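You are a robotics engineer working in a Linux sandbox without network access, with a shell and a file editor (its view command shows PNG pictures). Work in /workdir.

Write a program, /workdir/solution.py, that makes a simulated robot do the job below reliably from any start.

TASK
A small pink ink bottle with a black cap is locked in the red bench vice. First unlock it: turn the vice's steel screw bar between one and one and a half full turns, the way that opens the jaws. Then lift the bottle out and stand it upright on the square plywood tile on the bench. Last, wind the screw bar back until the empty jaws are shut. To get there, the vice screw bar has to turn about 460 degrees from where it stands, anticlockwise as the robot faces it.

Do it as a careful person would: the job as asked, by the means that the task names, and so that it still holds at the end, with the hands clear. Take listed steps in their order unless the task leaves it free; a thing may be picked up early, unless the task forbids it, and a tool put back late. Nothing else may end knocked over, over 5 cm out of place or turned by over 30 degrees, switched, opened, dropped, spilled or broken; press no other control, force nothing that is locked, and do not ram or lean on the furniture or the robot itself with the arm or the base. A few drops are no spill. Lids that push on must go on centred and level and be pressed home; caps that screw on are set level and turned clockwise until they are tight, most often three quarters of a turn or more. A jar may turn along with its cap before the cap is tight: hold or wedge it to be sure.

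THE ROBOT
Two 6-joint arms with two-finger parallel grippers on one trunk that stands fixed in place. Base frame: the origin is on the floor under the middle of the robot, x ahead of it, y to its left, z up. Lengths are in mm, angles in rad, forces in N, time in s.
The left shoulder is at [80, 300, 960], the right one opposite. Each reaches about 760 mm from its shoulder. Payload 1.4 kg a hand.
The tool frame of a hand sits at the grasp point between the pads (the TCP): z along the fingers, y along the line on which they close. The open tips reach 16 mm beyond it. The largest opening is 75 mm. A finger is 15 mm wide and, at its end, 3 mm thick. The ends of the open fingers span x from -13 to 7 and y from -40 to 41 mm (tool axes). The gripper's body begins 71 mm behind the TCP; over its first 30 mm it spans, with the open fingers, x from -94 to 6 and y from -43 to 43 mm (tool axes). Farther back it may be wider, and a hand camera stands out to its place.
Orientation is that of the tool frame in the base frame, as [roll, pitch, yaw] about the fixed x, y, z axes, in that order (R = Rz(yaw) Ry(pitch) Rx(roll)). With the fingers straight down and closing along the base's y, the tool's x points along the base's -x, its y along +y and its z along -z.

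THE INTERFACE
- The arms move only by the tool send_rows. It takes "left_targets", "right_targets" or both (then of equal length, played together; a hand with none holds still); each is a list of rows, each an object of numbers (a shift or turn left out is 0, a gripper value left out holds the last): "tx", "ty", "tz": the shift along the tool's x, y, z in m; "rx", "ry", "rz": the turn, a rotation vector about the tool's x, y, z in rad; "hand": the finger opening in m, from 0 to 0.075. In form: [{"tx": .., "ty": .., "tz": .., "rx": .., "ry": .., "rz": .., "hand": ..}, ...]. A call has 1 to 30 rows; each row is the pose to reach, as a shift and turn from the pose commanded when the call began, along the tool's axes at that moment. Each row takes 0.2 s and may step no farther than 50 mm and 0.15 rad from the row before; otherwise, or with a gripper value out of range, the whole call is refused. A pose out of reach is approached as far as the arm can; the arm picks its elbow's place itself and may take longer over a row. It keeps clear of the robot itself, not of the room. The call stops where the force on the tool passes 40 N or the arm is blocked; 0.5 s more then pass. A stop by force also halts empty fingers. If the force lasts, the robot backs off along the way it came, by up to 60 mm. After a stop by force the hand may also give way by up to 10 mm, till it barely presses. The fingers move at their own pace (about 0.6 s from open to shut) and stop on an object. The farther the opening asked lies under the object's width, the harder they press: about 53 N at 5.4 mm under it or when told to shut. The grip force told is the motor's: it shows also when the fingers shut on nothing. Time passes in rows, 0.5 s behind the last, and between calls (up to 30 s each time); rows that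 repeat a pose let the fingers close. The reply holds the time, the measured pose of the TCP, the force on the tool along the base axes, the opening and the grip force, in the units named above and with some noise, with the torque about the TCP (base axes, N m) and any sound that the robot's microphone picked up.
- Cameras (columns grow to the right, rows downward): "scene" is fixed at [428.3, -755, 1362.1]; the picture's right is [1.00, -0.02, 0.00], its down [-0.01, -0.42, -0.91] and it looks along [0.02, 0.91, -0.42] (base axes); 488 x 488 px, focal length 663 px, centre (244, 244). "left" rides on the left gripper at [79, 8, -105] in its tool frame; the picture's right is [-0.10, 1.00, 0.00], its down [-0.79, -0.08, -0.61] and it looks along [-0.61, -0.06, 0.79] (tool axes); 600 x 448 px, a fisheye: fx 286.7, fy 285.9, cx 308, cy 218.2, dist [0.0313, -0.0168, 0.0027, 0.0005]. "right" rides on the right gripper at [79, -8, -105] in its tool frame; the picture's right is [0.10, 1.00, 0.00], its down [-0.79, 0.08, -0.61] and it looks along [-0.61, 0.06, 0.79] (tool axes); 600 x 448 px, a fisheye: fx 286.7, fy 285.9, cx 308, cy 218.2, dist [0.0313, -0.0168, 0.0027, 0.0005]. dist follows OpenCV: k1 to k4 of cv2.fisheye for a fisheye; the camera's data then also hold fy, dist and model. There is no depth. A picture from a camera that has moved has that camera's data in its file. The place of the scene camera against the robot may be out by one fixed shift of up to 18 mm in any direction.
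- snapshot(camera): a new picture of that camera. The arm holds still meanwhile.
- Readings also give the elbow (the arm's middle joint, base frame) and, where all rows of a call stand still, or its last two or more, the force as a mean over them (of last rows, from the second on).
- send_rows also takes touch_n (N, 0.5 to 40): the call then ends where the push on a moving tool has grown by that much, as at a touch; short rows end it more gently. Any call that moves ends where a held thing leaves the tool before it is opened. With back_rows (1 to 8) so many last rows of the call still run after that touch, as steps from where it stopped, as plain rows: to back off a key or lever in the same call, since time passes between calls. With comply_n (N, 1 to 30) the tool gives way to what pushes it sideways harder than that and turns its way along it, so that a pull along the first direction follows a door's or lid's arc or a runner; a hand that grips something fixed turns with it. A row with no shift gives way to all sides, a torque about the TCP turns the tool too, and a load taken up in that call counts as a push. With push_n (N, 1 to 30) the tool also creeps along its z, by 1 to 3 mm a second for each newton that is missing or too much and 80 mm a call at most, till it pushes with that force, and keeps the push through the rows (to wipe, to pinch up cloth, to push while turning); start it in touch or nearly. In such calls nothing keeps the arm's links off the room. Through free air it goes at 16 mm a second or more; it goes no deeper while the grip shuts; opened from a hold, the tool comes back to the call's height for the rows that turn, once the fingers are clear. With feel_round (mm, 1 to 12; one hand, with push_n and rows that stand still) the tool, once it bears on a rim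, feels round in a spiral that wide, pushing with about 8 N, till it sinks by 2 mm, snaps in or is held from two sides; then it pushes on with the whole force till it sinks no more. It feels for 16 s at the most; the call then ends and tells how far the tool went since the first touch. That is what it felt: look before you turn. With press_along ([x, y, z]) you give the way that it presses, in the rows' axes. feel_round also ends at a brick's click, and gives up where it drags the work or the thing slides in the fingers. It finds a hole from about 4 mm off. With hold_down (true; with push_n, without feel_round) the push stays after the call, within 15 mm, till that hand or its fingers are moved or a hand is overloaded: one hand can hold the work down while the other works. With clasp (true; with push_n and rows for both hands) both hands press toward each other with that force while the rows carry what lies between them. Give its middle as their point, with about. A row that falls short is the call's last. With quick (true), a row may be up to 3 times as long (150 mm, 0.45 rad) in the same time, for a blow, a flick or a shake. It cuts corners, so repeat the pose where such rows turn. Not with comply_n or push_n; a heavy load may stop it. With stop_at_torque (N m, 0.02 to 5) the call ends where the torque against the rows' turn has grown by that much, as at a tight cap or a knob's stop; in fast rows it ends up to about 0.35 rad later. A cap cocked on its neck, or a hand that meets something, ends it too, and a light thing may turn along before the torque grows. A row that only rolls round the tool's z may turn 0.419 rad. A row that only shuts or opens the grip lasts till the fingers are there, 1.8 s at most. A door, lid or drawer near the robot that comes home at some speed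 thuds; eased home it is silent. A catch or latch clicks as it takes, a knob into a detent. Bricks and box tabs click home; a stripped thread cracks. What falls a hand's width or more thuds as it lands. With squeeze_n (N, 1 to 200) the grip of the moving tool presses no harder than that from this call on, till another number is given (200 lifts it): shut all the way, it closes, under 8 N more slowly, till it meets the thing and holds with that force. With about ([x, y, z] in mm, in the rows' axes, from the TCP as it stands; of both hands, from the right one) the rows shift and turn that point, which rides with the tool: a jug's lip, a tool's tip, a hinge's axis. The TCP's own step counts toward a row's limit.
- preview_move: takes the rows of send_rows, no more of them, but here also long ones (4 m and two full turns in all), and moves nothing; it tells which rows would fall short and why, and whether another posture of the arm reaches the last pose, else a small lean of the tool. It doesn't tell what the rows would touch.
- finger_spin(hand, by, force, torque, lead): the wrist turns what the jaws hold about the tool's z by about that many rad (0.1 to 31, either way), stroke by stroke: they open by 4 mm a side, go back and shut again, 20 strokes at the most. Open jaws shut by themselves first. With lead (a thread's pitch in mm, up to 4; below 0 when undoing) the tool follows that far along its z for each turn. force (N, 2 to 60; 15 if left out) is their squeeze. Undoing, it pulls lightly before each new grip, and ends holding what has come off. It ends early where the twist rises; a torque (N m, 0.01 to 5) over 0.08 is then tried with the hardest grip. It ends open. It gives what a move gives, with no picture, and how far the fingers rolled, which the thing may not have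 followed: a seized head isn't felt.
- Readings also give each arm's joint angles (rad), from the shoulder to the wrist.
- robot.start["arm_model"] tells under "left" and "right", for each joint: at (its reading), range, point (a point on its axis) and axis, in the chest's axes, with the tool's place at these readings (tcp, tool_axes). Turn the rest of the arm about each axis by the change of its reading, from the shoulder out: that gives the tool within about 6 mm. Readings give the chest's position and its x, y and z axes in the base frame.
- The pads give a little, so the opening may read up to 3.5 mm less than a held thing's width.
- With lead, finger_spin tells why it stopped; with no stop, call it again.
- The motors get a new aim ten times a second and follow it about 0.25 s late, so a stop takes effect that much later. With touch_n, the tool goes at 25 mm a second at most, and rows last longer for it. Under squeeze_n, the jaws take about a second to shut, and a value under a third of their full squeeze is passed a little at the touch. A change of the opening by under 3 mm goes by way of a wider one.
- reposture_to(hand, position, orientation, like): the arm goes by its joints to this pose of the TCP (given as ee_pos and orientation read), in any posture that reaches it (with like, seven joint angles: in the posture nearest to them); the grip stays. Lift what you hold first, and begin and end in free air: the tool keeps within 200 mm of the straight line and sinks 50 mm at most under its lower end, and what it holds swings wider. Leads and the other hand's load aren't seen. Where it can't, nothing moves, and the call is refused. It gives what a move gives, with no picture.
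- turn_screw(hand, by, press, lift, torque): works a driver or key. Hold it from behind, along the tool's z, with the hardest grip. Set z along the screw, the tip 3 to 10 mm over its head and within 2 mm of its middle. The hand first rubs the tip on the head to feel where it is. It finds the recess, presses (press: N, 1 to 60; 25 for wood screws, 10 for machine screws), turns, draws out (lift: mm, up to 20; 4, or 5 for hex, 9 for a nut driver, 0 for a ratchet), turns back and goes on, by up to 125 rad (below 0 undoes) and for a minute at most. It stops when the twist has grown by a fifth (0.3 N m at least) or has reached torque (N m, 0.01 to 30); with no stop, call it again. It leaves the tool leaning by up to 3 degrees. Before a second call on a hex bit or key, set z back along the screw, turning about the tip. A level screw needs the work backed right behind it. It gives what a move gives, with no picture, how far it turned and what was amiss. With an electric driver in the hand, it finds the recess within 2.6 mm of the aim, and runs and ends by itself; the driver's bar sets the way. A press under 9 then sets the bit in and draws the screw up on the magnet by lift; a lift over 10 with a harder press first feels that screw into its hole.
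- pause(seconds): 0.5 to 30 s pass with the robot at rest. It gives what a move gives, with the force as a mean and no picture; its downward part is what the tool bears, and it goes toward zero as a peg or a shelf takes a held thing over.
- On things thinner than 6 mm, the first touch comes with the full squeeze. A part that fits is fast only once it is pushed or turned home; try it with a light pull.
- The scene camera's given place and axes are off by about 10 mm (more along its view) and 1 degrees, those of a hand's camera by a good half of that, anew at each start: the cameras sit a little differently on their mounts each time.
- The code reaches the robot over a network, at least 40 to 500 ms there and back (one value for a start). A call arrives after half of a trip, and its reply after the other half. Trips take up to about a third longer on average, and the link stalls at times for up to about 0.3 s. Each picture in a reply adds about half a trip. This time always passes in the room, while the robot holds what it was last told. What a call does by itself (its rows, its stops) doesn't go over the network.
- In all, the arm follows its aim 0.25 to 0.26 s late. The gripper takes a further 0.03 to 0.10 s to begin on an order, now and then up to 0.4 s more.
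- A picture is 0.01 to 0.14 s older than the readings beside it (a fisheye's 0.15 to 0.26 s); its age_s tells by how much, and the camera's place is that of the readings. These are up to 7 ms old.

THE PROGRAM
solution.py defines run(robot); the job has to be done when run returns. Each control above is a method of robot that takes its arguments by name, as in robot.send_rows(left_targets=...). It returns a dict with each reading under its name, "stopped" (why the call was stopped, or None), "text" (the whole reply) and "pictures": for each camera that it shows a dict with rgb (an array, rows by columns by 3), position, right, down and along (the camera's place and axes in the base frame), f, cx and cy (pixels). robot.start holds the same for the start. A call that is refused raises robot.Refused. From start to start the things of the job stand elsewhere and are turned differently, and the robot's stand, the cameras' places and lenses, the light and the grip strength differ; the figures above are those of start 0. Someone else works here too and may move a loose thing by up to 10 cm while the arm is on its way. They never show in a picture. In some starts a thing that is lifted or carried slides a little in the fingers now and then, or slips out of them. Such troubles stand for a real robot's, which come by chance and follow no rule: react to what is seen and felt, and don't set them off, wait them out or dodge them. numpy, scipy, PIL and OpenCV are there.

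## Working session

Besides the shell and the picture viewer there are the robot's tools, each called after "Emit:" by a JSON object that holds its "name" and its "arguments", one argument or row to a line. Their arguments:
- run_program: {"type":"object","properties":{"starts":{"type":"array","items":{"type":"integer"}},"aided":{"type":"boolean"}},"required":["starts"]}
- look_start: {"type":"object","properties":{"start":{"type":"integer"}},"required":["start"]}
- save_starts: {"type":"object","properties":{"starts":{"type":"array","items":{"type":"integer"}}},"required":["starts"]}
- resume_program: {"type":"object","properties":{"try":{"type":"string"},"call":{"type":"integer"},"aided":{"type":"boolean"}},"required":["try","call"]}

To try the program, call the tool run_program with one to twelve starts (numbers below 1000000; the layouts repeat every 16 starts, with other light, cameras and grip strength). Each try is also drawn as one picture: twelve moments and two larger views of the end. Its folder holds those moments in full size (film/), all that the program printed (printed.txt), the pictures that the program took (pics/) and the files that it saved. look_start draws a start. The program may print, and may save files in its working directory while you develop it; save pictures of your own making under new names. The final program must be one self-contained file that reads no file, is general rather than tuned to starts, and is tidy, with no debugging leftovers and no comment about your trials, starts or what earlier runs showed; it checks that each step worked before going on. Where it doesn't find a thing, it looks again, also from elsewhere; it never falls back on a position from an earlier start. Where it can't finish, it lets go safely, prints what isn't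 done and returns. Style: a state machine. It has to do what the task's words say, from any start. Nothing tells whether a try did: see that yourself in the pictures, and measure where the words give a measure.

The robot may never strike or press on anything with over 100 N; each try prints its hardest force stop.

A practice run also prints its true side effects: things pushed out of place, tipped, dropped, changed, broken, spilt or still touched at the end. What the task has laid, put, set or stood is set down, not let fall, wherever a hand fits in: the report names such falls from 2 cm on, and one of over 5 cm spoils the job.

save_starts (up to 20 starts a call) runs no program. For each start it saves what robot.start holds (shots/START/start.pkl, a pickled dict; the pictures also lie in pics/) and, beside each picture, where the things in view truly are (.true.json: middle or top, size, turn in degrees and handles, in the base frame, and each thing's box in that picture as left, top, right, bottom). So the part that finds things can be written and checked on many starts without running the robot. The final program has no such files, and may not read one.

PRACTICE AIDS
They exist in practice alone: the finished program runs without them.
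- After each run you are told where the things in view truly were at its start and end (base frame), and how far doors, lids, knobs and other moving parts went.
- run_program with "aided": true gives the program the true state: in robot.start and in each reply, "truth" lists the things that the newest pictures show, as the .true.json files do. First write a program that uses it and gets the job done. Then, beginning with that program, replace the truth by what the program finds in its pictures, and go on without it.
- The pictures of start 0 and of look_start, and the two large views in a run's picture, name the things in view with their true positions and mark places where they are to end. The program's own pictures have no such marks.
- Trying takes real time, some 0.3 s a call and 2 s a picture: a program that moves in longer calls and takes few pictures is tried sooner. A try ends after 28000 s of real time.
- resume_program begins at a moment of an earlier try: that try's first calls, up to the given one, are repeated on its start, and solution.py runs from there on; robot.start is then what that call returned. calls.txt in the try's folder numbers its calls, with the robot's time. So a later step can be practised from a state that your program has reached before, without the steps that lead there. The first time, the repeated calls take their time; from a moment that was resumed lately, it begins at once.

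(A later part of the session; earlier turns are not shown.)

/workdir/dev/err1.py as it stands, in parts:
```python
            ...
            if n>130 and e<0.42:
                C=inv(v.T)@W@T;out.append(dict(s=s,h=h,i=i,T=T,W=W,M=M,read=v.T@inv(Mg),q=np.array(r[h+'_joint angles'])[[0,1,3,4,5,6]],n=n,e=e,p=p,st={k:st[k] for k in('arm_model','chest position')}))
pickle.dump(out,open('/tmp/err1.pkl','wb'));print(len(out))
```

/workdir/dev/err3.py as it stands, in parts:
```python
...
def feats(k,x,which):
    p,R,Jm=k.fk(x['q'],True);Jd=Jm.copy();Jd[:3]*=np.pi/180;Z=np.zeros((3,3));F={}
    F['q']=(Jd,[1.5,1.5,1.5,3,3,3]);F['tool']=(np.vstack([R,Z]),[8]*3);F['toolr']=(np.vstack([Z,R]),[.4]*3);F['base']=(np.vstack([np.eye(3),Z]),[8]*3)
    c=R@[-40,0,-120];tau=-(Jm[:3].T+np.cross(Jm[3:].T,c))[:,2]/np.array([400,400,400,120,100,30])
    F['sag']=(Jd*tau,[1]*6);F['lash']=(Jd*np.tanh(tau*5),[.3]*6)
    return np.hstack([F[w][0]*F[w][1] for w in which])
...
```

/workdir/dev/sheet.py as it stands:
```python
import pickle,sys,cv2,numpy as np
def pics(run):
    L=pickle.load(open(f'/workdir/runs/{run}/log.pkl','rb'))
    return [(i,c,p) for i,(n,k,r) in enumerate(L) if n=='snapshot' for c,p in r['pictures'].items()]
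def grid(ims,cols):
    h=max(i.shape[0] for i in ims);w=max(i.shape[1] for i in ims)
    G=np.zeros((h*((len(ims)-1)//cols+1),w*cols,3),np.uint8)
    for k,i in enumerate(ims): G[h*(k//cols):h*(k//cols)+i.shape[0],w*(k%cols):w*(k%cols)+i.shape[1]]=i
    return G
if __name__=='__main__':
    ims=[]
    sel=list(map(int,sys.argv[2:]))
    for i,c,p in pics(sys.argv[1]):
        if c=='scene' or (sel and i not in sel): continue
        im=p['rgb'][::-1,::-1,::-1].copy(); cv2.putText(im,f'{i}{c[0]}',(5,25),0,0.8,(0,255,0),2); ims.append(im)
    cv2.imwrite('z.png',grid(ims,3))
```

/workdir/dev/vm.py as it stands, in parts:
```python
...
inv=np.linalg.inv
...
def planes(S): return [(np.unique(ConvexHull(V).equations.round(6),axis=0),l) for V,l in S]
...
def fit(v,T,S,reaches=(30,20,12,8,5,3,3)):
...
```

View /workdir/dev/z.png

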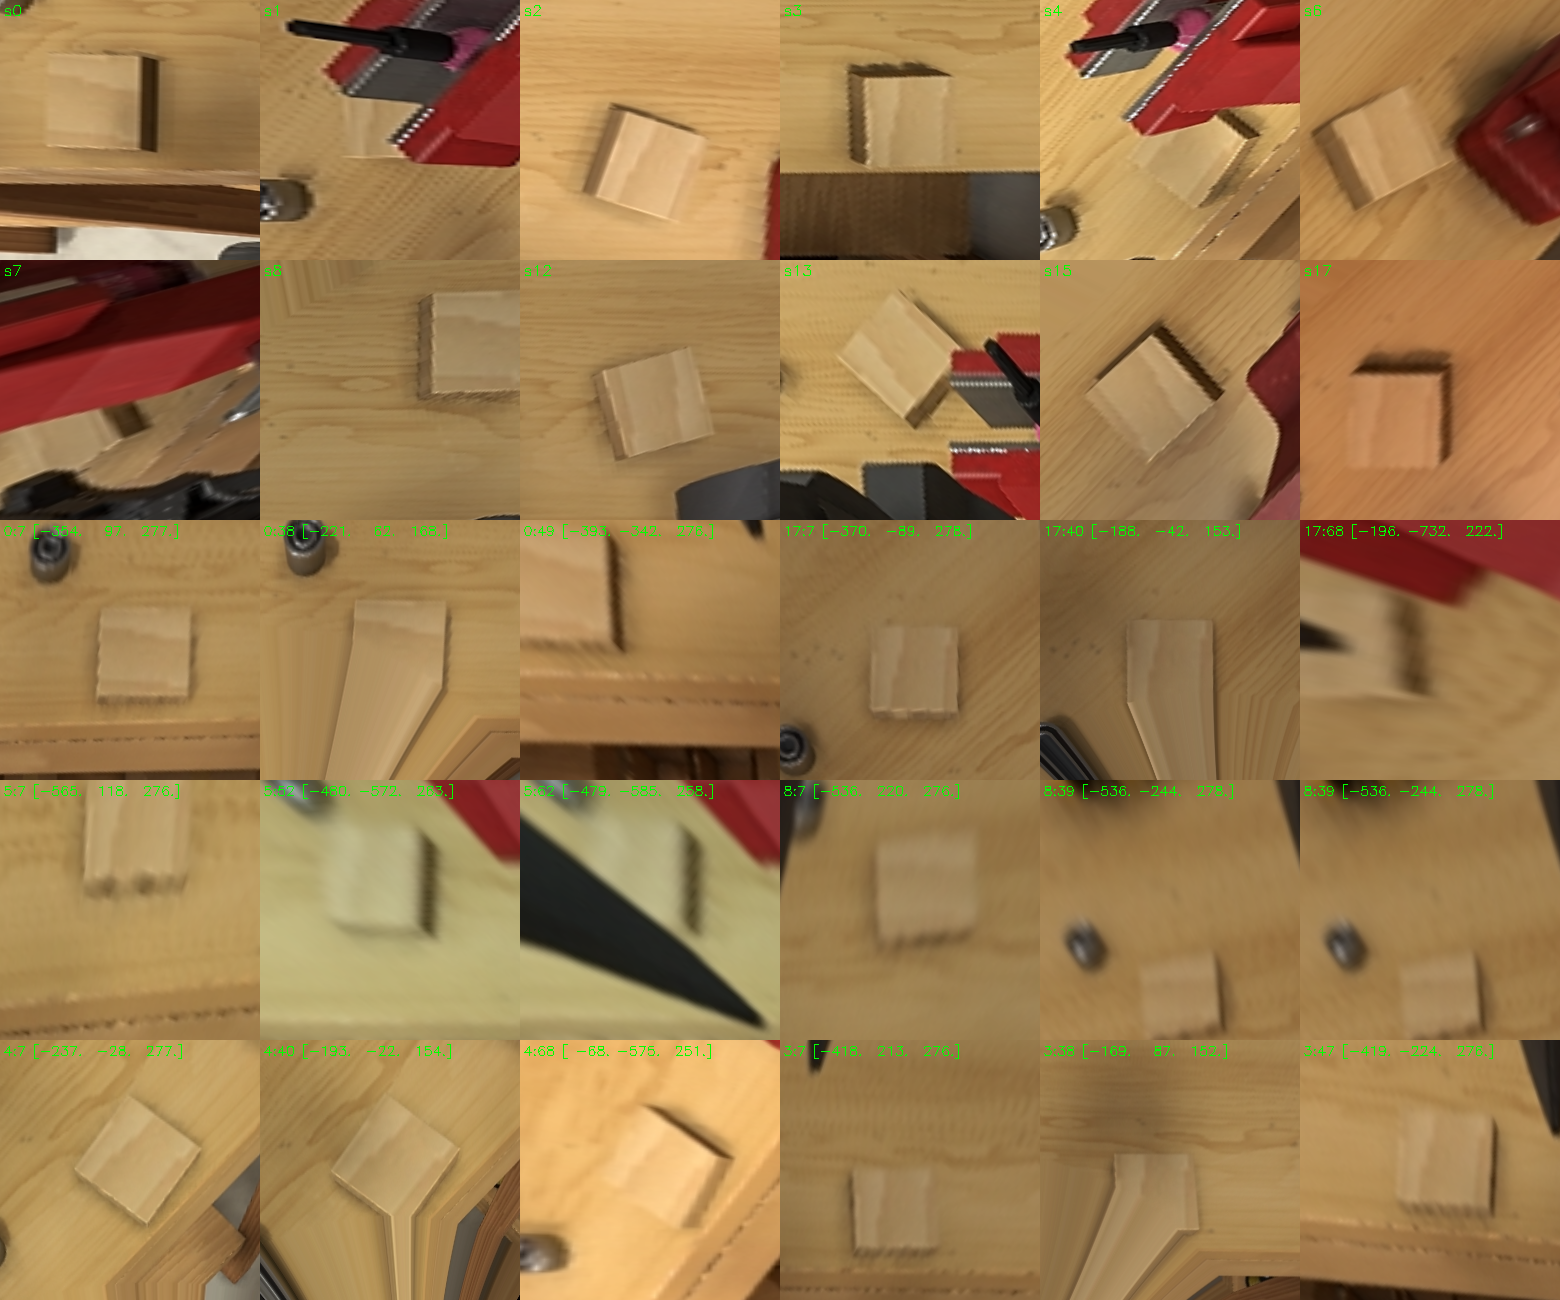

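```bash
mkdir -p /workdir/src; cd /workdir/src; cat > a_geometry.py <<'E'
"""Unlock the bench vice, stand its ink bottle on the plywood tile, wind the vice shut.

The arms' readings are degrees and millimetres off, so the hands are placed by sight:
a solid model of the vice is fitted to the hand pictures, and each fit teaches a model
of the arm's error. The shut fingertips crank the screw bar round, and the bottle is
carried by its cap. Job, at the end of the file, is the state machine.

Poses are 4 x 4 matrices in the base frame. Lengths are in mm, angles in rad.
"""
import itertools
from collections import Counter, namedtuple

import cv2
import numpy as np
from scipy.spatial import ConvexHull
from scipy.spatial.transform import Rotation

DEG = np.pi / 180
TURN = 2 * np.pi
UP = np.array([0.0, 0.0, 1.0])


# ---------------------------------------------------------------- geometry

def rotation(vector):
    return cv2.Rodrigues(np.array(vector, float))[0]


def rotation_vector(matrix):
    return Rotation.from_matrix(matrix).as_rotvec()


def frame(axes, origin):
    pose = np.eye(4)
    pose[:3, :3] = axes
    pose[:3, 3] = origin
    return pose


def inverse(pose):
    return frame(pose[:3, :3].T, -pose[:3, :3].T @ pose[:3, 3])


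def place(pose, points):
    return np.asarray(points, float) @ pose[:3, :3].T + pose[:3, 3]


def shifted(pose, shift):
    return frame(pose[:3, :3], pose[:3, 3] + shift)


def nudged(pose, twist):
    """The pose shifted by twist[:3] and turned about its own origin by twist[3:]."""
    return frame(rotation(twist[3:6]) @ pose[:3, :3], pose[:3, 3] + twist[:3])


def twist_between(start, end):
    return np.r_[end[:3, 3] - start[:3, 3], rotation_vector(end[:3, :3] @ start[:3, :3].T)]


def unit(vectors):
    return vectors / (np.linalg.norm(vectors, axis=-1, keepdims=True) + 1e-12)


def heading(yaw):
    return np.array([np.cos(yaw), np.sin(yaw), 0.0])


def bearing(vector):
    return np.arctan2(vector[1], vector[0])


def wrapped(angle, period=TURN):
    return (angle + period / 2) % period - period / 2


def hand_axes(yaw, pitch, roll=0.0):
    """Fingers pointing along yaw and pitch below level; at roll 0 the camera is underneath."""
    along = np.cos(pitch) * heading(yaw) - np.sin(pitch) * UP
    across = heading(yaw + TURN / 4)
    return np.c_[np.cross(across, along), across, along] @ rotation([0, 0, roll])


E
cat > b_shapes.py <<'E'
# ---------------------------------------------------------------- shapes

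BENCH_HEIGHT = 900.0
TILE_SIDE, TILE_HEIGHT = 90.0, 9.0

# The vice's frame lies on the bench under the fixed jaw's face; x points away from the bar.
BAR_AHEAD = 73.5        # from the moving jaw's face to the plane in which the bar turns
SCREW_HEIGHT = 46.0
BAR_HALF_LENGTH, BAR_RADIUS = 80.0, 5.0
SCREW_LEAD = 6.0        # jaw travel for one turn
JAW_TOP = 124.7
SLIDE_TOP = 62.0        # the bottle stands on the slide

# The bottle's frame lies in the middle of the cap's collar, where it is gripped; z is up.
BOTTLE_RADIUS, COLLAR_RADIUS = 19.0, 10.0
COLLAR_HEIGHT = 68.0
CLAMPED_GAP = 2 * BOTTLE_RADIUS + 1

# A finger's outline as its camera sees it: tool x, distance from the pad, tool z.
FINGER_OUTLINE = np.array([[-31.6, 0.9, -17.0], [-5.2, 0.0, 13.1], [6.8, 0.1, 13.6],
                           [6.8, 2.8, 13.6], [7.0, 7.5, -13.6], [7.1, 19.3, -42.0]])
FINGER_ROOT = np.array([[7.0, 26.0, -60.0], [7.0, 3.0, -60.0], [-60.0, 3.0, -48.0],
                        [-60.0, 26.0, -60.0]])
FINGERTIP = np.array([1.0, 0.0, 14.0])

NOTHING, RED, STEEL, BLACK, PINK, LABEL = range(6)


class Solid:
    """A convex body spanned by two rings with equally many corners."""

    def __init__(self, ring_a, ring_b, colour, slides=False):
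        ring_a, ring_b = np.asarray(ring_a, float), np.asarray(ring_b, float)
        self.colour, self.slides = colour, slides
        self.corners = np.vstack([ring_a, ring_b])
        self.planes = np.unique(ConvexHull(self.corners).equations.round(6), axis=0)
        starts = np.vstack([ring_a, ring_b, ring_a])
        ends = np.vstack([np.roll(ring_a, 1, 0), np.roll(ring_b, 1, 0), ring_b])
        points, tangents = [], []
        for start, end in zip(starts, ends):
            count = int(np.linalg.norm(end - start) / 3.5) + 1
            points.append(start + np.outer((np.arange(count) + 0.5) / count, end - start))
            tangents.append(np.tile(unit(end - start), (count, 1)))
        self.points, self.tangents = np.vstack(points), np.vstack(tangents)


def cone(start, end, start_radius, end_radius, colour, slides=False):
    axis = unit(np.subtract(end, start))
    first = unit(np.cross(axis, [0.6, 0.5, 0.3]))
    angles = np.arange(20) * TURN / 20
    ring = np.outer(np.cos(angles), first) + np.outer(np.sin(angles), np.cross(axis, first))
    return Solid(start + start_radius * ring, end + end_radius * ring, colour, slides)


def bar_direction(angle):
    """Angle 0 points to the right of one who faces the vice, and it grows anticlockwise."""
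    return np.array([0.0, -np.cos(angle), np.sin(angle)])


def bar_middle(gap):
    return np.array([-gap - BAR_AHEAD, 0.0, SCREW_HEIGHT])


def vice_solids(gap, bar_angle):
    def prism(profile, half_width, colour, slides=False):
        profile = [(-gap - x if slides else x, z) for x, z in profile]
        rings = [[(x, y, z) for x, z in profile] for y in (-half_width, half_width)]
        return Solid(*rings, colour, slides)

    def oblong(x0, x1, z0, z1):
        return [(x0, z0), (x1, z0), (x1, z1), (x0, z1)]

    corners = [(103.1, 66.3, 0), (11.5, 66.3, 0), (11.5, -66.3, 0), (103.1, -66.3, 0)]
    foot = np.array([corner + 18.1 * heading((side + step / 4) * TURN / 4)
                     for side, corner in enumerate(corners) for step in range(5)])
    hub, half_bar = bar_middle(gap), BAR_HALF_LENGTH * bar_direction(bar_angle)
    solids = [
        Solid(foot, foot + 12.2 * UP, RED),
        prism([(10.7, 12.2), (116.9, 12.2), (116.9, 66.7), (61.5, 74.7), (10.7, 74.7)], 37.6, RED),
        prism([(10.7, 74.7), (61.5, 74.7), (37.4, 103.1), (10.7, 103.1)], 37.6, RED),
        prism(oblong(10.7, 37.4, 103.1, JAW_TOP), 37.6, RED),
        prism([(8, 30.7), (55.5, 30.7), (55.5, 70.4), (41, 98.2), (8, 98.2)], 35.7, RED, True),
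        prism([(8, 98.2), (41, 98.2), (34.3, JAW_TOP), (8, JAW_TOP)], 35.7, RED, True),
        prism(oblong(-gap - 8, 10.7, 28.1, SLIDE_TOP), 21.1, STEEL),
        cone(hub + [18, 0, 0], hub - [14, 0, 0], 14.4, 14.4, STEEL, True),
        cone(hub - half_bar, hub + half_bar, BAR_RADIUS, BAR_RADIUS, STEEL, True)]
    for slides in (False, True):
        solids += [prism(oblong(8.3, 25.2, 97.9, JAW_TOP), 70.9, RED, slides),
                   prism(oblong(0, 8.3, 102.3, 124.4), 71.6, STEEL, slides)]
    return solids


BOTTLE_SOLIDS = [
    cone((low - COLLAR_HEIGHT) * UP, (high - COLLAR_HEIGHT) * UP, below, above, colour)
    for low, high, below, above, colour in [
        (0, 48, BOTTLE_RADIUS, BOTTLE_RADIUS, LABEL),
        (48, 53, BOTTLE_RADIUS, 18.5, PINK),
        (53, 61.6, 18.5, 11, PINK),
        (61.6, 74.4, COLLAR_RADIUS, COLLAR_RADIUS, BLACK),
        (74.4, 95, 6, 4.2, BLACK)]]


def cast(solids, origin, rays):
    """Distance and colour of what each ray meets first."""
    nearest, colours = np.full(len(rays), np.inf), np.full(len(rays), NOTHING)
    for solid in solids:
        slope = rays @ solid.planes[:, :3].T + 1e-12
        crossing = -(solid.planes @ np.r_[origin, 1]) / slope
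        enter = np.where(slope < 0, crossing, -np.inf).max(1)
        leave = np.where(slope > 0, crossing, np.inf).min(1)
        hit = (enter > 0) & (enter < leave) & (enter < nearest)
        nearest[hit], colours[hit] = enter[hit], solid.colour
    return nearest, colours


def distance_to(solids, points):
    """A lower bound of each point's distance from the solids."""
    return np.min([(points @ s.planes[:, :3].T + s.planes[:, 3]).max(1) for s in solids], axis=0)


def finger(points, side, opening):
    return (points + [0, opening / 2, 0]) * [1, side, 1]


E
cat > c_vision.py <<'E'
# ---------------------------------------------------------------- seeing

class View:
    """A picture with its lens, its camera's pose and a mask of the pixels that can be used."""

    def __init__(self, picture):
        self.rgb = cv2.GaussianBlur(np.asarray(picture["rgb"], np.float32), (0, 0), 0.7)
        self.focal = np.array([picture["f"], picture.get("fy", picture["f"])])
        self.centre = np.array([picture["cx"], picture["cy"]]) - 0.5
        self.fisheye = picture.get("dist")
        axes = np.array([picture["right"], picture["down"], picture["along"]]).T
        self.pose = frame(Rotation.from_matrix(axes).as_matrix(), picture["position"])

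        rows, columns = np.indices(self.rgb.shape[:2])
        self.free = np.zeros(rows.shape, np.float32)
        self.free[2:-2, 2:-2] = 1
        self.free[np.hypot(columns - self.centre[0], rows - self.centre[1])
                  > 1.05 * self.focal[0]] = 0

        red, green, blue = np.moveaxis(np.log(self.rgb + 10), 2, 0)
        self.redness = np.clip((red - green - 0.8 * np.abs(green - blue) - 0.1) / 0.5, 0, 1)
        self.wood = ((green - blue > 0.15) & (red - green > -0.12) & (red - green < 0.6)
                     & (self.rgb[..., 0] > 60)).astype(np.float32)
        self.paleness = (red + green + 2 * blue) / 4

    def _bend(self, angle):
        if self.fisheye is None:
            return np.tan(np.minimum(angle, 1.5))
        return angle * np.polyval([*self.fisheye[::-1], 1], angle ** 2)

    def project(self, points):
        local = place(inverse(self.pose), points)
        radius = np.hypot(local[..., 0], local[..., 1]) + 1e-9
        scale = self._bend(np.arctan2(radius, local[..., 2])) / radius
        return self.centre + self.focal * local[..., :2] * scale[..., None]

    def rays(self, pixels):
        flat = (pixels - self.centre) / self.focal
        radius = np.linalg.norm(flat, axis=-1, keepdims=True) + 1e-9
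        angle = np.arctan(radius)
        if self.fisheye is not None:
            for _ in range(6):
                angle = angle + radius - self._bend(angle)
        local = np.concatenate([flat * np.sin(angle) / radius, np.cos(angle)], axis=-1)
        return local @ self.pose[:3, :3].T

    def on_level(self, pixel, height):
        """Where the pixel's ray comes down to that height, or None."""
        ray, origin = self.rays(pixel), self.pose[:3, 3]
        reach = (height - origin[2]) / (ray[2] + 1e-12)
        return origin + reach * ray if 0 < reach < 3000 else None

    def hide(self, corners, margin):
        """Mark the convex body with these corners as being in the way."""
        pairs = (corners[:, None] + corners[None]).reshape(-1, 3) / 2
        hull = cv2.convexHull(self.project(pairs).round().astype(np.int32))
        cv2.fillConvexPoly(self.free, hull, 0)
        cv2.polylines(self.free, [hull], True, 0, 2 * margin)


def sample(image, pixels):
    grid = np.asarray(pixels, np.float32).reshape(len(pixels), -1, 2)
    values = cv2.remap(image, grid, None, cv2.INTER_LINEAR)
    return values.reshape(np.shape(pixels)[:-1] + image.shape[2:])


def blobs(mask, least_area):
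    """Middles of the mask's patches, the largest first."""
    _, _, stats, middles = cv2.connectedComponentsWithStats(mask.astype(np.uint8))
    areas = stats[1:, cv2.CC_STAT_AREA]
    return [middles[1 + i] for i in np.argsort(-areas) if areas[i] >= least_area]


Outline = namedtuple("Outline", "points normals slides")
Fit = namedtuple("Fit", "pose gap covariance matched share")


def edge_normals(view, points, tangents):
    along = view.project(points + 0.5 * tangents) - view.project(points)
    return unit(np.c_[along[:, 1], -along[:, 0]])


def outline(view, solids, pose, colours):
    """The visible points where these colours end, with the outward normals in the picture."""
    points = place(pose, np.vstack([s.points for s in solids]))
    tangents = np.vstack([s.tangents for s in solids]) @ pose[:3, :3].T
    slides = np.concatenate([np.full(len(s.points), s.slides) for s in solids])
    pixels, normals = view.project(points), edge_normals(view, points, tangents)
    eye = place(inverse(pose), view.pose[:3, 3])
    sight = (points - view.pose[:3, 3]) @ pose[:3, :3]
    keep = np.flatnonzero((cast(solids, eye, unit(sight))[0] > np.linalg.norm(sight, axis=1) - 0.5)
                          & (sample(view.free, pixels) > 0.99))
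    for offset in (0.15, -0.15, 2.5, -2.5):
        rays = view.rays(pixels[keep] + offset * normals[keep]) @ pose[:3, :3]
        keep = keep[np.isin(cast(solids, eye, rays)[1], colours) == (offset < 0)]
    return Outline(points[keep], normals[keep], slides[keep])


def nearest_edges(view, inside, pixels, normals, reach):
    """Offsets along the normals at which the map `inside` falls, and whether it does."""
    steps = np.arange(-reach - 4, reach + 4.1, 0.5)
    line = pixels[:, None] + steps[:, None] * normals[:, None]
    fall = cv2.filter2D(sample(inside, line), -1, np.r_[np.ones(6), 0, -np.ones(6)][None] / 6)
    fall *= (np.abs(steps) <= reach) * sample(view.free, line)
    best = np.clip((fall * np.exp(-0.5 * (steps / reach) ** 2)).argmax(1), 5, len(steps) - 6)
    each = np.arange(len(best))
    colours = sample(view.rgb, line)
    contrast = colours[each, best + 5] - colours[each, best - 5]
    slope = np.gradient((colours * contrast[:, None]).sum(2), axis=1)
    slope *= np.abs(steps - steps[best, None]) <= 2
    weights = np.maximum(slope - slope.max(1, keepdims=True) / 2, 0) + 1e-9
    return weights @ steps / weights.sum(1), fall[each, best] > 0.3


def fit_outline(view, inside, outline_at, pose, gap, pivot, spread, reaches):
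    """Move a model until its outline lies on the picture's edges.

    outline_at(pose, gap) gives the outline. spread is how far the model may be expected to
    shift (3 values), to turn about the pivot (3) and to change its gap (1).
    """
    start, start_gap, change = shifted(pose, -pivot), gap, np.zeros(7)
    stiffness = np.diag(1 / np.square(spread))
    for reach in reaches:
        points, normals, slides = outline_at(pose, gap)
        if len(points) < 20:
            return Fit(pose, gap, np.diag(np.square(spread)), 0, 0.0)
        pixels = view.project(points)
        offsets, found = nearest_edges(view, inside, pixels, normals, reach)
        slope = np.stack([((view.project(points + 0.1 * axis) - pixels) * normals).sum(1) / 0.1
                          for axis in np.eye(3)], axis=1)
        jacobian = np.c_[slope, np.cross(points - pivot - change[:3], slope),
                         -(slope @ pose[:3, 0]) * slides]
        step = np.zeros(7)
        for tolerance in np.geomspace(reach, reach / 4, 6):
            misses = offsets - jacobian @ step
            weights = found / (1 + (misses / tolerance) ** 2) / (1 + tolerance) ** 2
            information = jacobian.T @ (weights[:, None] * jacobian) + stiffness
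            step = np.linalg.solve(information,
                                   jacobian.T @ (weights * offsets) - stiffness @ change)
        change += step
        pose = frame(rotation(change[3:6]), pivot + change[:3]) @ start
        gap = start_gap + change[6]
    matched = found & (np.abs(offsets - jacobian @ step) < 1.2)
    return Fit(pose, gap, np.linalg.inv(information), int(matched.sum()), matched.mean())


def best_swing(view, inside, edge, span):
    """The turn about the camera that best lays an outline on the map, and its score."""
    if len(edge.points) < 20:
        return np.eye(4), 0.0
    pixels, normals = view.project(edge.points[::2]), edge.normals[::2]
    shifts = np.array(list(itertools.product(np.arange(-span, span + 1, 3.0), repeat=2)))
    soft, moved = cv2.GaussianBlur(inside, (0, 0), 2), pixels + shifts[:, None]
    scores = (sample(soft, moved - 4 * normals) - sample(soft, moved + 4 * normals)).mean(1)
    middle = pixels.mean(0)
    turn = rotation(np.cross(view.rays(middle), view.rays(middle + shifts[scores.argmax()])))
    return frame(turn, view.pose[:3, 3] - turn @ view.pose[:3, 3]), scores.max()


def find_mount(views, opening):
    """The camera's true pose in the tool frame, from the fingers' outline, or None.

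    The views' poses are the camera's nominal one in the tool frame.
    """
    points, tangents = [], []
    for side in (1, -1):
        corners = finger(FINGER_OUTLINE, side, opening)
        for start, end, count in zip(corners, corners[1:], (20, 4, 4, 10, 16)):
            margin = 1.2 * unit(end - start)
            points.append(np.linspace(start + margin, end - margin, count))
            tangents.append(np.tile(side * unit(end - start), (count, 1)))
    points = np.vstack(points)
    nominal = views[0].pose
    normals = edge_normals(views[0], points, np.vstack(tangents))

    across, along = np.arange(-14, 14.1, 1.0), np.arange(-24, 24.1, 2.0)
    shifts = np.array(list(itertools.product(across, across, along))) @ nominal[:3, :3].T
    pixels, scores = views[0].project(points + shifts[:, None]), 0
    shades = [-4 * np.log(view.rgb.max(2) + 10) for view in views]
    for shade in shades:
        fall = sample(shade, pixels - 2.5 * normals) - sample(shade, pixels + 2.5 * normals)
        scores = scores + np.clip(fall, -0.2, 1.2).mean(1)
    guess = frame(np.eye(3), shifts[scores.argmax()])
    fits = [fit_outline(view, shade, lambda pose, _: Outline(place(pose, points), normals, 0),
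                        guess, 0, nominal[:3, 3], [8] * 3 + [0.35 * DEG] * 3 + [1], (4, 3, 2))
            for view, shade in zip(views, shades)]
    twists = [twist_between(guess, fit.pose) for fit in fits
              if fit.share > max(0.7, max(f.share for f in fits) - 0.08)]
    return inverse(nudged(guess, np.mean(twists, axis=0))) @ nominal if twists else None


def fit_vice(view, pose, gap, bar_angle, gap_spread, rough):
    """Fit the vice near a pose; rough says that the camera may be off by several degrees."""
    def red_outline(pose, gap):
        return outline(view, vice_solids(max(gap, 0), bar_angle), pose, [RED])

    reaches = (10, 6, 4, 3, 2)
    if rough:
        pose = best_swing(view, view.redness, red_outline(pose, gap), 60)[0] @ pose
        reaches = (16, 12) + reaches
    spread = [20] * 3 + [4 * DEG] * 3 + [gap_spread]
    return fit_outline(view, view.redness, red_outline, pose, gap, view.pose[:3, 3], spread,
                       reaches)


def find_vice(view):
    """Search a whole picture for the vice, which has its bar toward the robot."""
    solids, guesses = vice_solids(CLAMPED_GAP, 0), []
    patches = cv2.morphologyEx((view.redness > 0.5).astype(np.uint8), cv2.MORPH_CLOSE,
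                               np.ones((9, 9), np.uint8))
    for pixel in blobs(patches, 150)[:8]:
        point = view.on_level(pixel, BENCH_HEIGHT + SLIDE_TOP)
        if point is None or np.hypot(*point[:2]) > 1200:
            continue
        for yaw in bearing(point) + np.arange(-90, 91, 12) * DEG:
            pose = frame(rotation(yaw * UP), point - SLIDE_TOP * UP)
            swing, score = best_swing(view, view.redness, outline(view, solids, pose, [RED]), 60)
            foot = view.on_level(view.project((swing @ pose)[:3, 3]), BENCH_HEIGHT)
            if foot is not None:
                guesses.append((score, frame(pose[:3, :3], foot)))
    guesses.sort(key=lambda guess: -guess[0])
    fits = [fit_vice(view, pose, CLAMPED_GAP, 0, 1, True) for _, pose in guesses[:4]]
    fits = [fit for fit in fits if fit.matched > 120 and fit.share > 0.5
            and fit.pose[2, 2] > np.cos(12 * DEG)]
    return max(fits, key=lambda fit: fit.matched, default=None)


def find_bar_angle(view, vice, gap):
    """The screw bar's angle, up to half turns, or None: a grey strip between two edges."""
    hub, radii = bar_middle(gap), np.r_[-72:-21:2.0, 22:73:2.0]
    logs = np.log(view.rgb + 10)
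    tint = logs.max(2) - logs.min(2)
    angles, scores = np.arange(0, 180, 1.5) * DEG, []
    for angle in angles:
        axis = vice[:3, :3] @ bar_direction(angle)
        middle = place(vice, hub) + np.outer(radii, axis)
        across = unit(np.cross(axis, middle[0] - view.pose[:3, 3]))
        offsets = BAR_RADIUS * np.array([-1.6, -0.55, 0, 0.55, 1.6])
        pixels = view.project(middle[:, None] + np.outer(offsets, across))
        colours, tints = sample(logs, pixels), sample(tint, pixels)
        edges = np.linalg.norm(colours[:, [0, 4]] - colours[:, [1, 3]], axis=2).min(1)
        greyer = tints[:, [0, 4]].min(1) - tints[:, 1:4].min(1)
        votes = np.clip(edges / 0.25, 0, 1) + 2 * np.clip(greyer / 0.2, -1, 1)
        seen = sample(view.free, pixels).min(1)
        scores.append(votes @ seen / 3 / max(seen.sum(), len(radii) / 2))
    scores = np.array(scores)
    best = angles[scores.argmax()]
    apart = wrapped(angles - best, np.pi)
    if scores.max() < max(0.4, scores[np.abs(apart) > 15 * DEG].max() + 0.1):
        return None
    return best + np.average(apart, weights=np.maximum(scores - scores.max() + 0.1, 0))


Tile = namedtuple("Tile", "pose score")


def find_tile(view, around, span):
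    """The best pale square of the tile's size on the bench near a point, or None."""
    cell = 2.25
    half = round(TILE_SIDE / 2 / cell)
    steps = np.arange(-span - TILE_SIDE, span + TILE_SIDE, cell)
    middle = np.r_[around[:2], BENCH_HEIGHT + TILE_HEIGHT]
    grid = np.stack([*np.meshgrid(steps, steps, indexing="ij"), np.zeros([len(steps)] * 2)], -1)
    best = Tile(None, 0.0)
    for yaw in np.arange(0, 90, 3.75) * DEG:
        points = place(frame(rotation(yaw * UP), middle), grid)
        pixels = view.project(points)
        pale = sample(view.paleness, pixels)
        seen = cv2.erode(np.floor(sample(view.free, pixels) + 0.01), np.ones((5, 5), np.uint8))
        sides = []
        for axis, strip in ((0, (2 * half - 5, 1)), (1, (1, 2 * half - 5))):
            rise = np.roll(pale, -2, axis) - np.roll(pale, 2, axis)
            votes = cv2.blur(np.clip(rise / 0.08, -1, 1) * seen, strip)
            votes /= np.maximum(cv2.blur(seen, strip), 0.4)
            for sign in (1, -1):
                near = cv2.dilate(sign * votes, np.ones((3, 3), np.uint8))
                sides.append(np.roll(0.7 * near + 0.3 * sign * votes, sign * half, axis))
        other = cv2.blur(seen * (1 - sample(view.wood, pixels)), (2 * half - 3, 2 * half - 3))
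        scores = (np.mean(sides, axis=0) + np.min(sides, axis=0)) / 2 - 2 * other
        peak = np.unravel_index(scores.argmax(), scores.shape)
        if scores[peak] > best.score:
            best = Tile(frame(rotation(yaw * UP), points[peak]), scores[peak])
    return best


E
cd ../dev; cat > lib.py <<'E'
import glob
exec(''.join(open(f).read() for f in sorted(glob.glob('/workdir/src/[a-y]_*.py'))))
np.set_printoptions(suppress=True,linewidth=200,precision=1)
import pickle,json,time
def truth(s):
    th={}
    for c in ['scene','left','right']:
        for t in json.load(open(f'/workdir/shots/{s%16}/pics/000_{c}.true.json'))['things']: th.setdefault(t['name'],t)
    b=th['settled ink bottle'];R=rotation([0,0,np.radians(b['yaw'])])
    return frame(R,np.array([*b['centre'][:2],900])+R@[19.5,0,0]),th
def tcpT(r,h): return frame(Rotation.from_euler('xyz',r[h+'_orientation']).as_matrix(),r[h+'_ee_pos'])
E
cat > ts.py <<'E'
from lib import *
import os,sys
for s in sorted(map(int,os.listdir('../shots'))):
    if s<int(sys.argv[1]): continue
    v=View(pickle.load(open(f'../shots/{s}/start.pkl','rb'))['pictures']['scene']);W,th=truth(s);t=time.time()
    f=find_vice(v)
    if f is None: print(s,'none');continue
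    t1=time.time()-t;v.pose=W@inverse(f.pose)@v.pose;c=np.array(th['plywood tile']['centre'])
    T=find_tile(v,place(W,[150,250,0]),450)
    print(s,f.matched,round(f.share,2),twist_between(W,f.pose)/[1,1,1,DEG,DEG,DEG],'tile',round(T.score,2),(T.pose[:3,3]-c)[:2],round(t1,1),round(time.time()-t-t1,1))
E
export OMP_NUM_THREADS=1; python3 ts.py 0
sed -i "s/F\['q'\]=(Jd,/J0=k.fk(k.q0,True)[2]*np.pi\/180;J0[3:]=0;F['q']=(Jd-J0,/" err3.py; python3 err3.py | sed -n 4,16p
```

```text
0 none
1 133 0.86 [ 16.  -19.6   9.6  -0.   -0.3  -0.6] tile 0.85 [-63. 596.] 1.2 0.4
2 260 0.9 [-44.4   3.2   0.   -0.1  -0.4  -4.4] tile 0.8 [-6.7  3.4] 1.0 0.4
3 248 0.83 [ 7.2 -7.4 -2.4  0.1  1.  -2.3] tile 0.81 [-12.8  11.8] 0.9 0.4
4 163 0.87 [-17.    5.4  -4.5  -1.2  -0.5   0.2] tile 0.86 [  58.3 -357.1] 1.2 0.4
5 269 0.91 [ -3.7 -47.4   5.3  -1.3   0.4   1.1] tile 0.95 [2.  3.8] 0.9 0.4
6 238 0.79 [-5.4 32.7 -4.  -0.2  0.8 -3.8] tile 0.99 [-18.1   1.4] 1.0 0.4
7 none
8 268 0.89 [ 15.7 -36.3  40.8  -1.2  -0.4  -0.1] tile 0.97 [-1.8  4.3] 1.4 0.5
9 277 0.94 [ 6.7 -7.4 -2.2 -0.9 -0.8  1.7] tile 1.0 [4.5 1.2] 1.0 0.4
10 279 0.93 [ -7.3   0.7 -16.6   0.4   0.1  -1.7] tile 0.92 [-8.7 -0.6] 1.2 0.5
11 272 0.93 [ 11.6 -26.9  16.7  -0.8   0.3   1.6] tile 1.0 [6. 4.] 1.1 0.4
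12 271 0.9 [-14.3  -5.1   5.3   0.7  -0.2   1.1] tile 0.99 [ 2.7 11.3] 1.5 0.4
13 163 0.85 [27.2 -0.4  6.2 -0.3 -0.4 -0.4] tile 0.88 [-3.6  3.9] 0.9 0.4
14 272 0.92 [  1.2 -37.5  -7.   -0.8  -0.7   1.3] tile 0.99 [1.7 3.1] 0.9 0.4
15 289 0.95 [17.7 -3.6 22.2 -0.5 -1.4  0.5] tile 0.94 [-2.5 -0.5] 1.2 0.4
16 190 0.88 [-16.    2.9   5.6  -0.5  -0.4   0.2] tile 0.85 [-1.2 14.2] 1.0 0.4
17 284 0.94 [-17.8  22.8   8.    0.4   0.2  -0.3] tile 0.82 [-0.9 -3.8] 1.2 0.4
18 244 0.82 [-11.6  -6.1  10.4   0.    1.7  -6. ] tile 0.75 [-17.9  21.9] 0.9 0.4
19 269 0.96 [-5.2 -5.3 13.5 -0.2 -0.8  0.7] tile 0.79 [2.3 8.8] 1.6 0.5
0 left [ 0.7  0.6 -0.6 -0.3  2.1 -0.2 -1.4  3.3 -1.6 -1.7  0.9 -1.5 -0.1  0.   0. ] [1.  1.5 1.  0.2 0.1 0.1]
0 right [ 0.3 -0.  -0.   4.2  1.1  1.6 -0.8 -2.2 -1.9 -1.1  0.9 -3.6 -0.1 -0.   0. ] [0.6 1.  0.8 0.1 0.2 0.2]
17 left [-0.8 -0.  -0.6  0.6 -1.4 -0.4 -4.2 -1.1 -3.1 -2.8  0.7 -0.2 -0.1 -0.3  0. ] [0.7 1.2 1.2 0.3 0.3 0.4]
17 right [ 0.4  0.3 -0.4  2.2  1.8  0.2 -1.4 -1.8 -1.4 -0.5  2.  -3.   0.1 -0.  -0. ] [1.8 1.4 1.1 0.2 0.3 0.3]
5 left [ 0.2  1.9 -1.7  3.9  0.1 -3.5 -4.2  3.3  3.3  1.7  3.2  1.8  0.1  0.1  0.1] [1.4 1.3 2.3 0.3 0.4 0.3]
5 right [ 0.2  1.2 -1.   2.3  0.3 -1.8 -5.4 -0.2  1.2 -0.2 -1.4  0.2 -0.2  0.1 -0. ] [0.9 1.5 2.7 0.2 0.4 0.2]
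8 left [ 0.9  1.2 -0.8  1.2  1.8 -2.2 -1.9  5.7  3.7  2.4  0.3  0.9 -0.3 -0.1  0. ] [2.  1.7 2.  0.2 0.2 0.2]
8 right [ 0.1  0.3 -1.1 -2.8  0.7  5.4 -2.3  1.7 -1.  -1.6 -0.7 -2.  -0.1 -0.1  0.1] [0.8 1.  1.1 0.1 0.2 0.2]
4 left [ 0.2 -0.3 -0.6  1.6  0.3 -1.4 -2.2  0.6 -3.1 -3.3  1.1 -0.7 -0.2 -0.   0. ] [0.8 1.6 1.3 0.2 0.4 0.3]
4 right [-0.5  0.4 -0.2  1.4 -0.7  3.  -4.2 -0.7 -0.2 -0.4  2.  -1.6 -0.1 -0.1  0. ] [1.4 1.6 1.1 0.2 0.2 0.2]
3 left [ 0.8  0.5  0.6 -2.6  1.   0.  -0.6 -0.3  1.8  1.9  1.2 -2.4 -0.6 -0.3 -0. ] [1.4 1.7 4.2 0.4 0.3 0.2]
3 right [-0.7  0.3 -0.4  1.2 -1.4 -4.6 -1.7  2.  -1.7 -1.1  1.5 -2.  -0.1 -0.1 -0.1] [0.7 1.2 0.6 0.2 0.1 0.3]
['q', 'base', 'tool', 'toolr'] [1.16, 1.4, 1.86, 0.22, 0.28, 0.24] [ 4.8  3.9 12.   0.9  1.5  0.8]
```

```bash
cd /workdir/dev; python3 - <<'E'
from lib import *
from sheet import grid
ims=[]
for s in (0,7,1,4):
    v=View(pickle.load(open(f'../shots/{s}/start.pkl','rb'))['pictures']['scene']);W,th=truth(s)
    im=v.rgb[...,::-1].astype(np.uint8).copy()
    if s in(0,7):
        im[v.redness>.5]=(255,0,255)
        patches = cv2.morphologyEx((v.redness > 0.5).astype(np.uint8), cv2.MORPH_CLOSE,np.ones((9, 9), np.uint8));print([(p,v.on_level(p,962)) for p in blobs(patches,150)])
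        f=fit_vice(v,W,39,0,1,True);print(f.matched,f.share)
        for q in v.project(outline(v,vice_solids(39,0),f.pose,[RED]).points): cv2.circle(im,tuple(q.round().astype(int)),1,(0,255,0),-1)
    else:
        f=find_vice(v);v.pose=W@inverse(f.pose)@v.pose;T=find_tile(v,place(W,[150,250,0]),450)
        cv2.polylines(im,[v.project(place(T.pose,[[45,45,0],[45,-45,0],[-45,-45,0],[-45,45,0]])).round().astype(np.int32)],True,(0,255,0));print(place(inverse(W),T.pose[:3,3]))
    ims.append(im)
cv2.imwrite('z.png',grid(ims,4))
E
```

```text
[(array([395.6, 409. ]), array([ 579.3, -266.7,  962. ])), (array([343.1, 115.3]), array([700.7, 821.1, 962. ])), (array([480.9,  78.8]), array([1185.7, 1252.9,  962. ])), (array([57.6,  5.5]), None)]
68 0.8
[(array([396.4, 352.1]), array([683.2, 237.4, 962. ])), (array([363. , 217.5]), array([ 121.4, 2077.1,  962. ])), (array([199.5, 247.4]), array([ -46.9, 1000.8,  962. ]))]
137 0.8011695906432749
[609.1 744.6   9. ]
[-178.5  -33.5    9. ]
```

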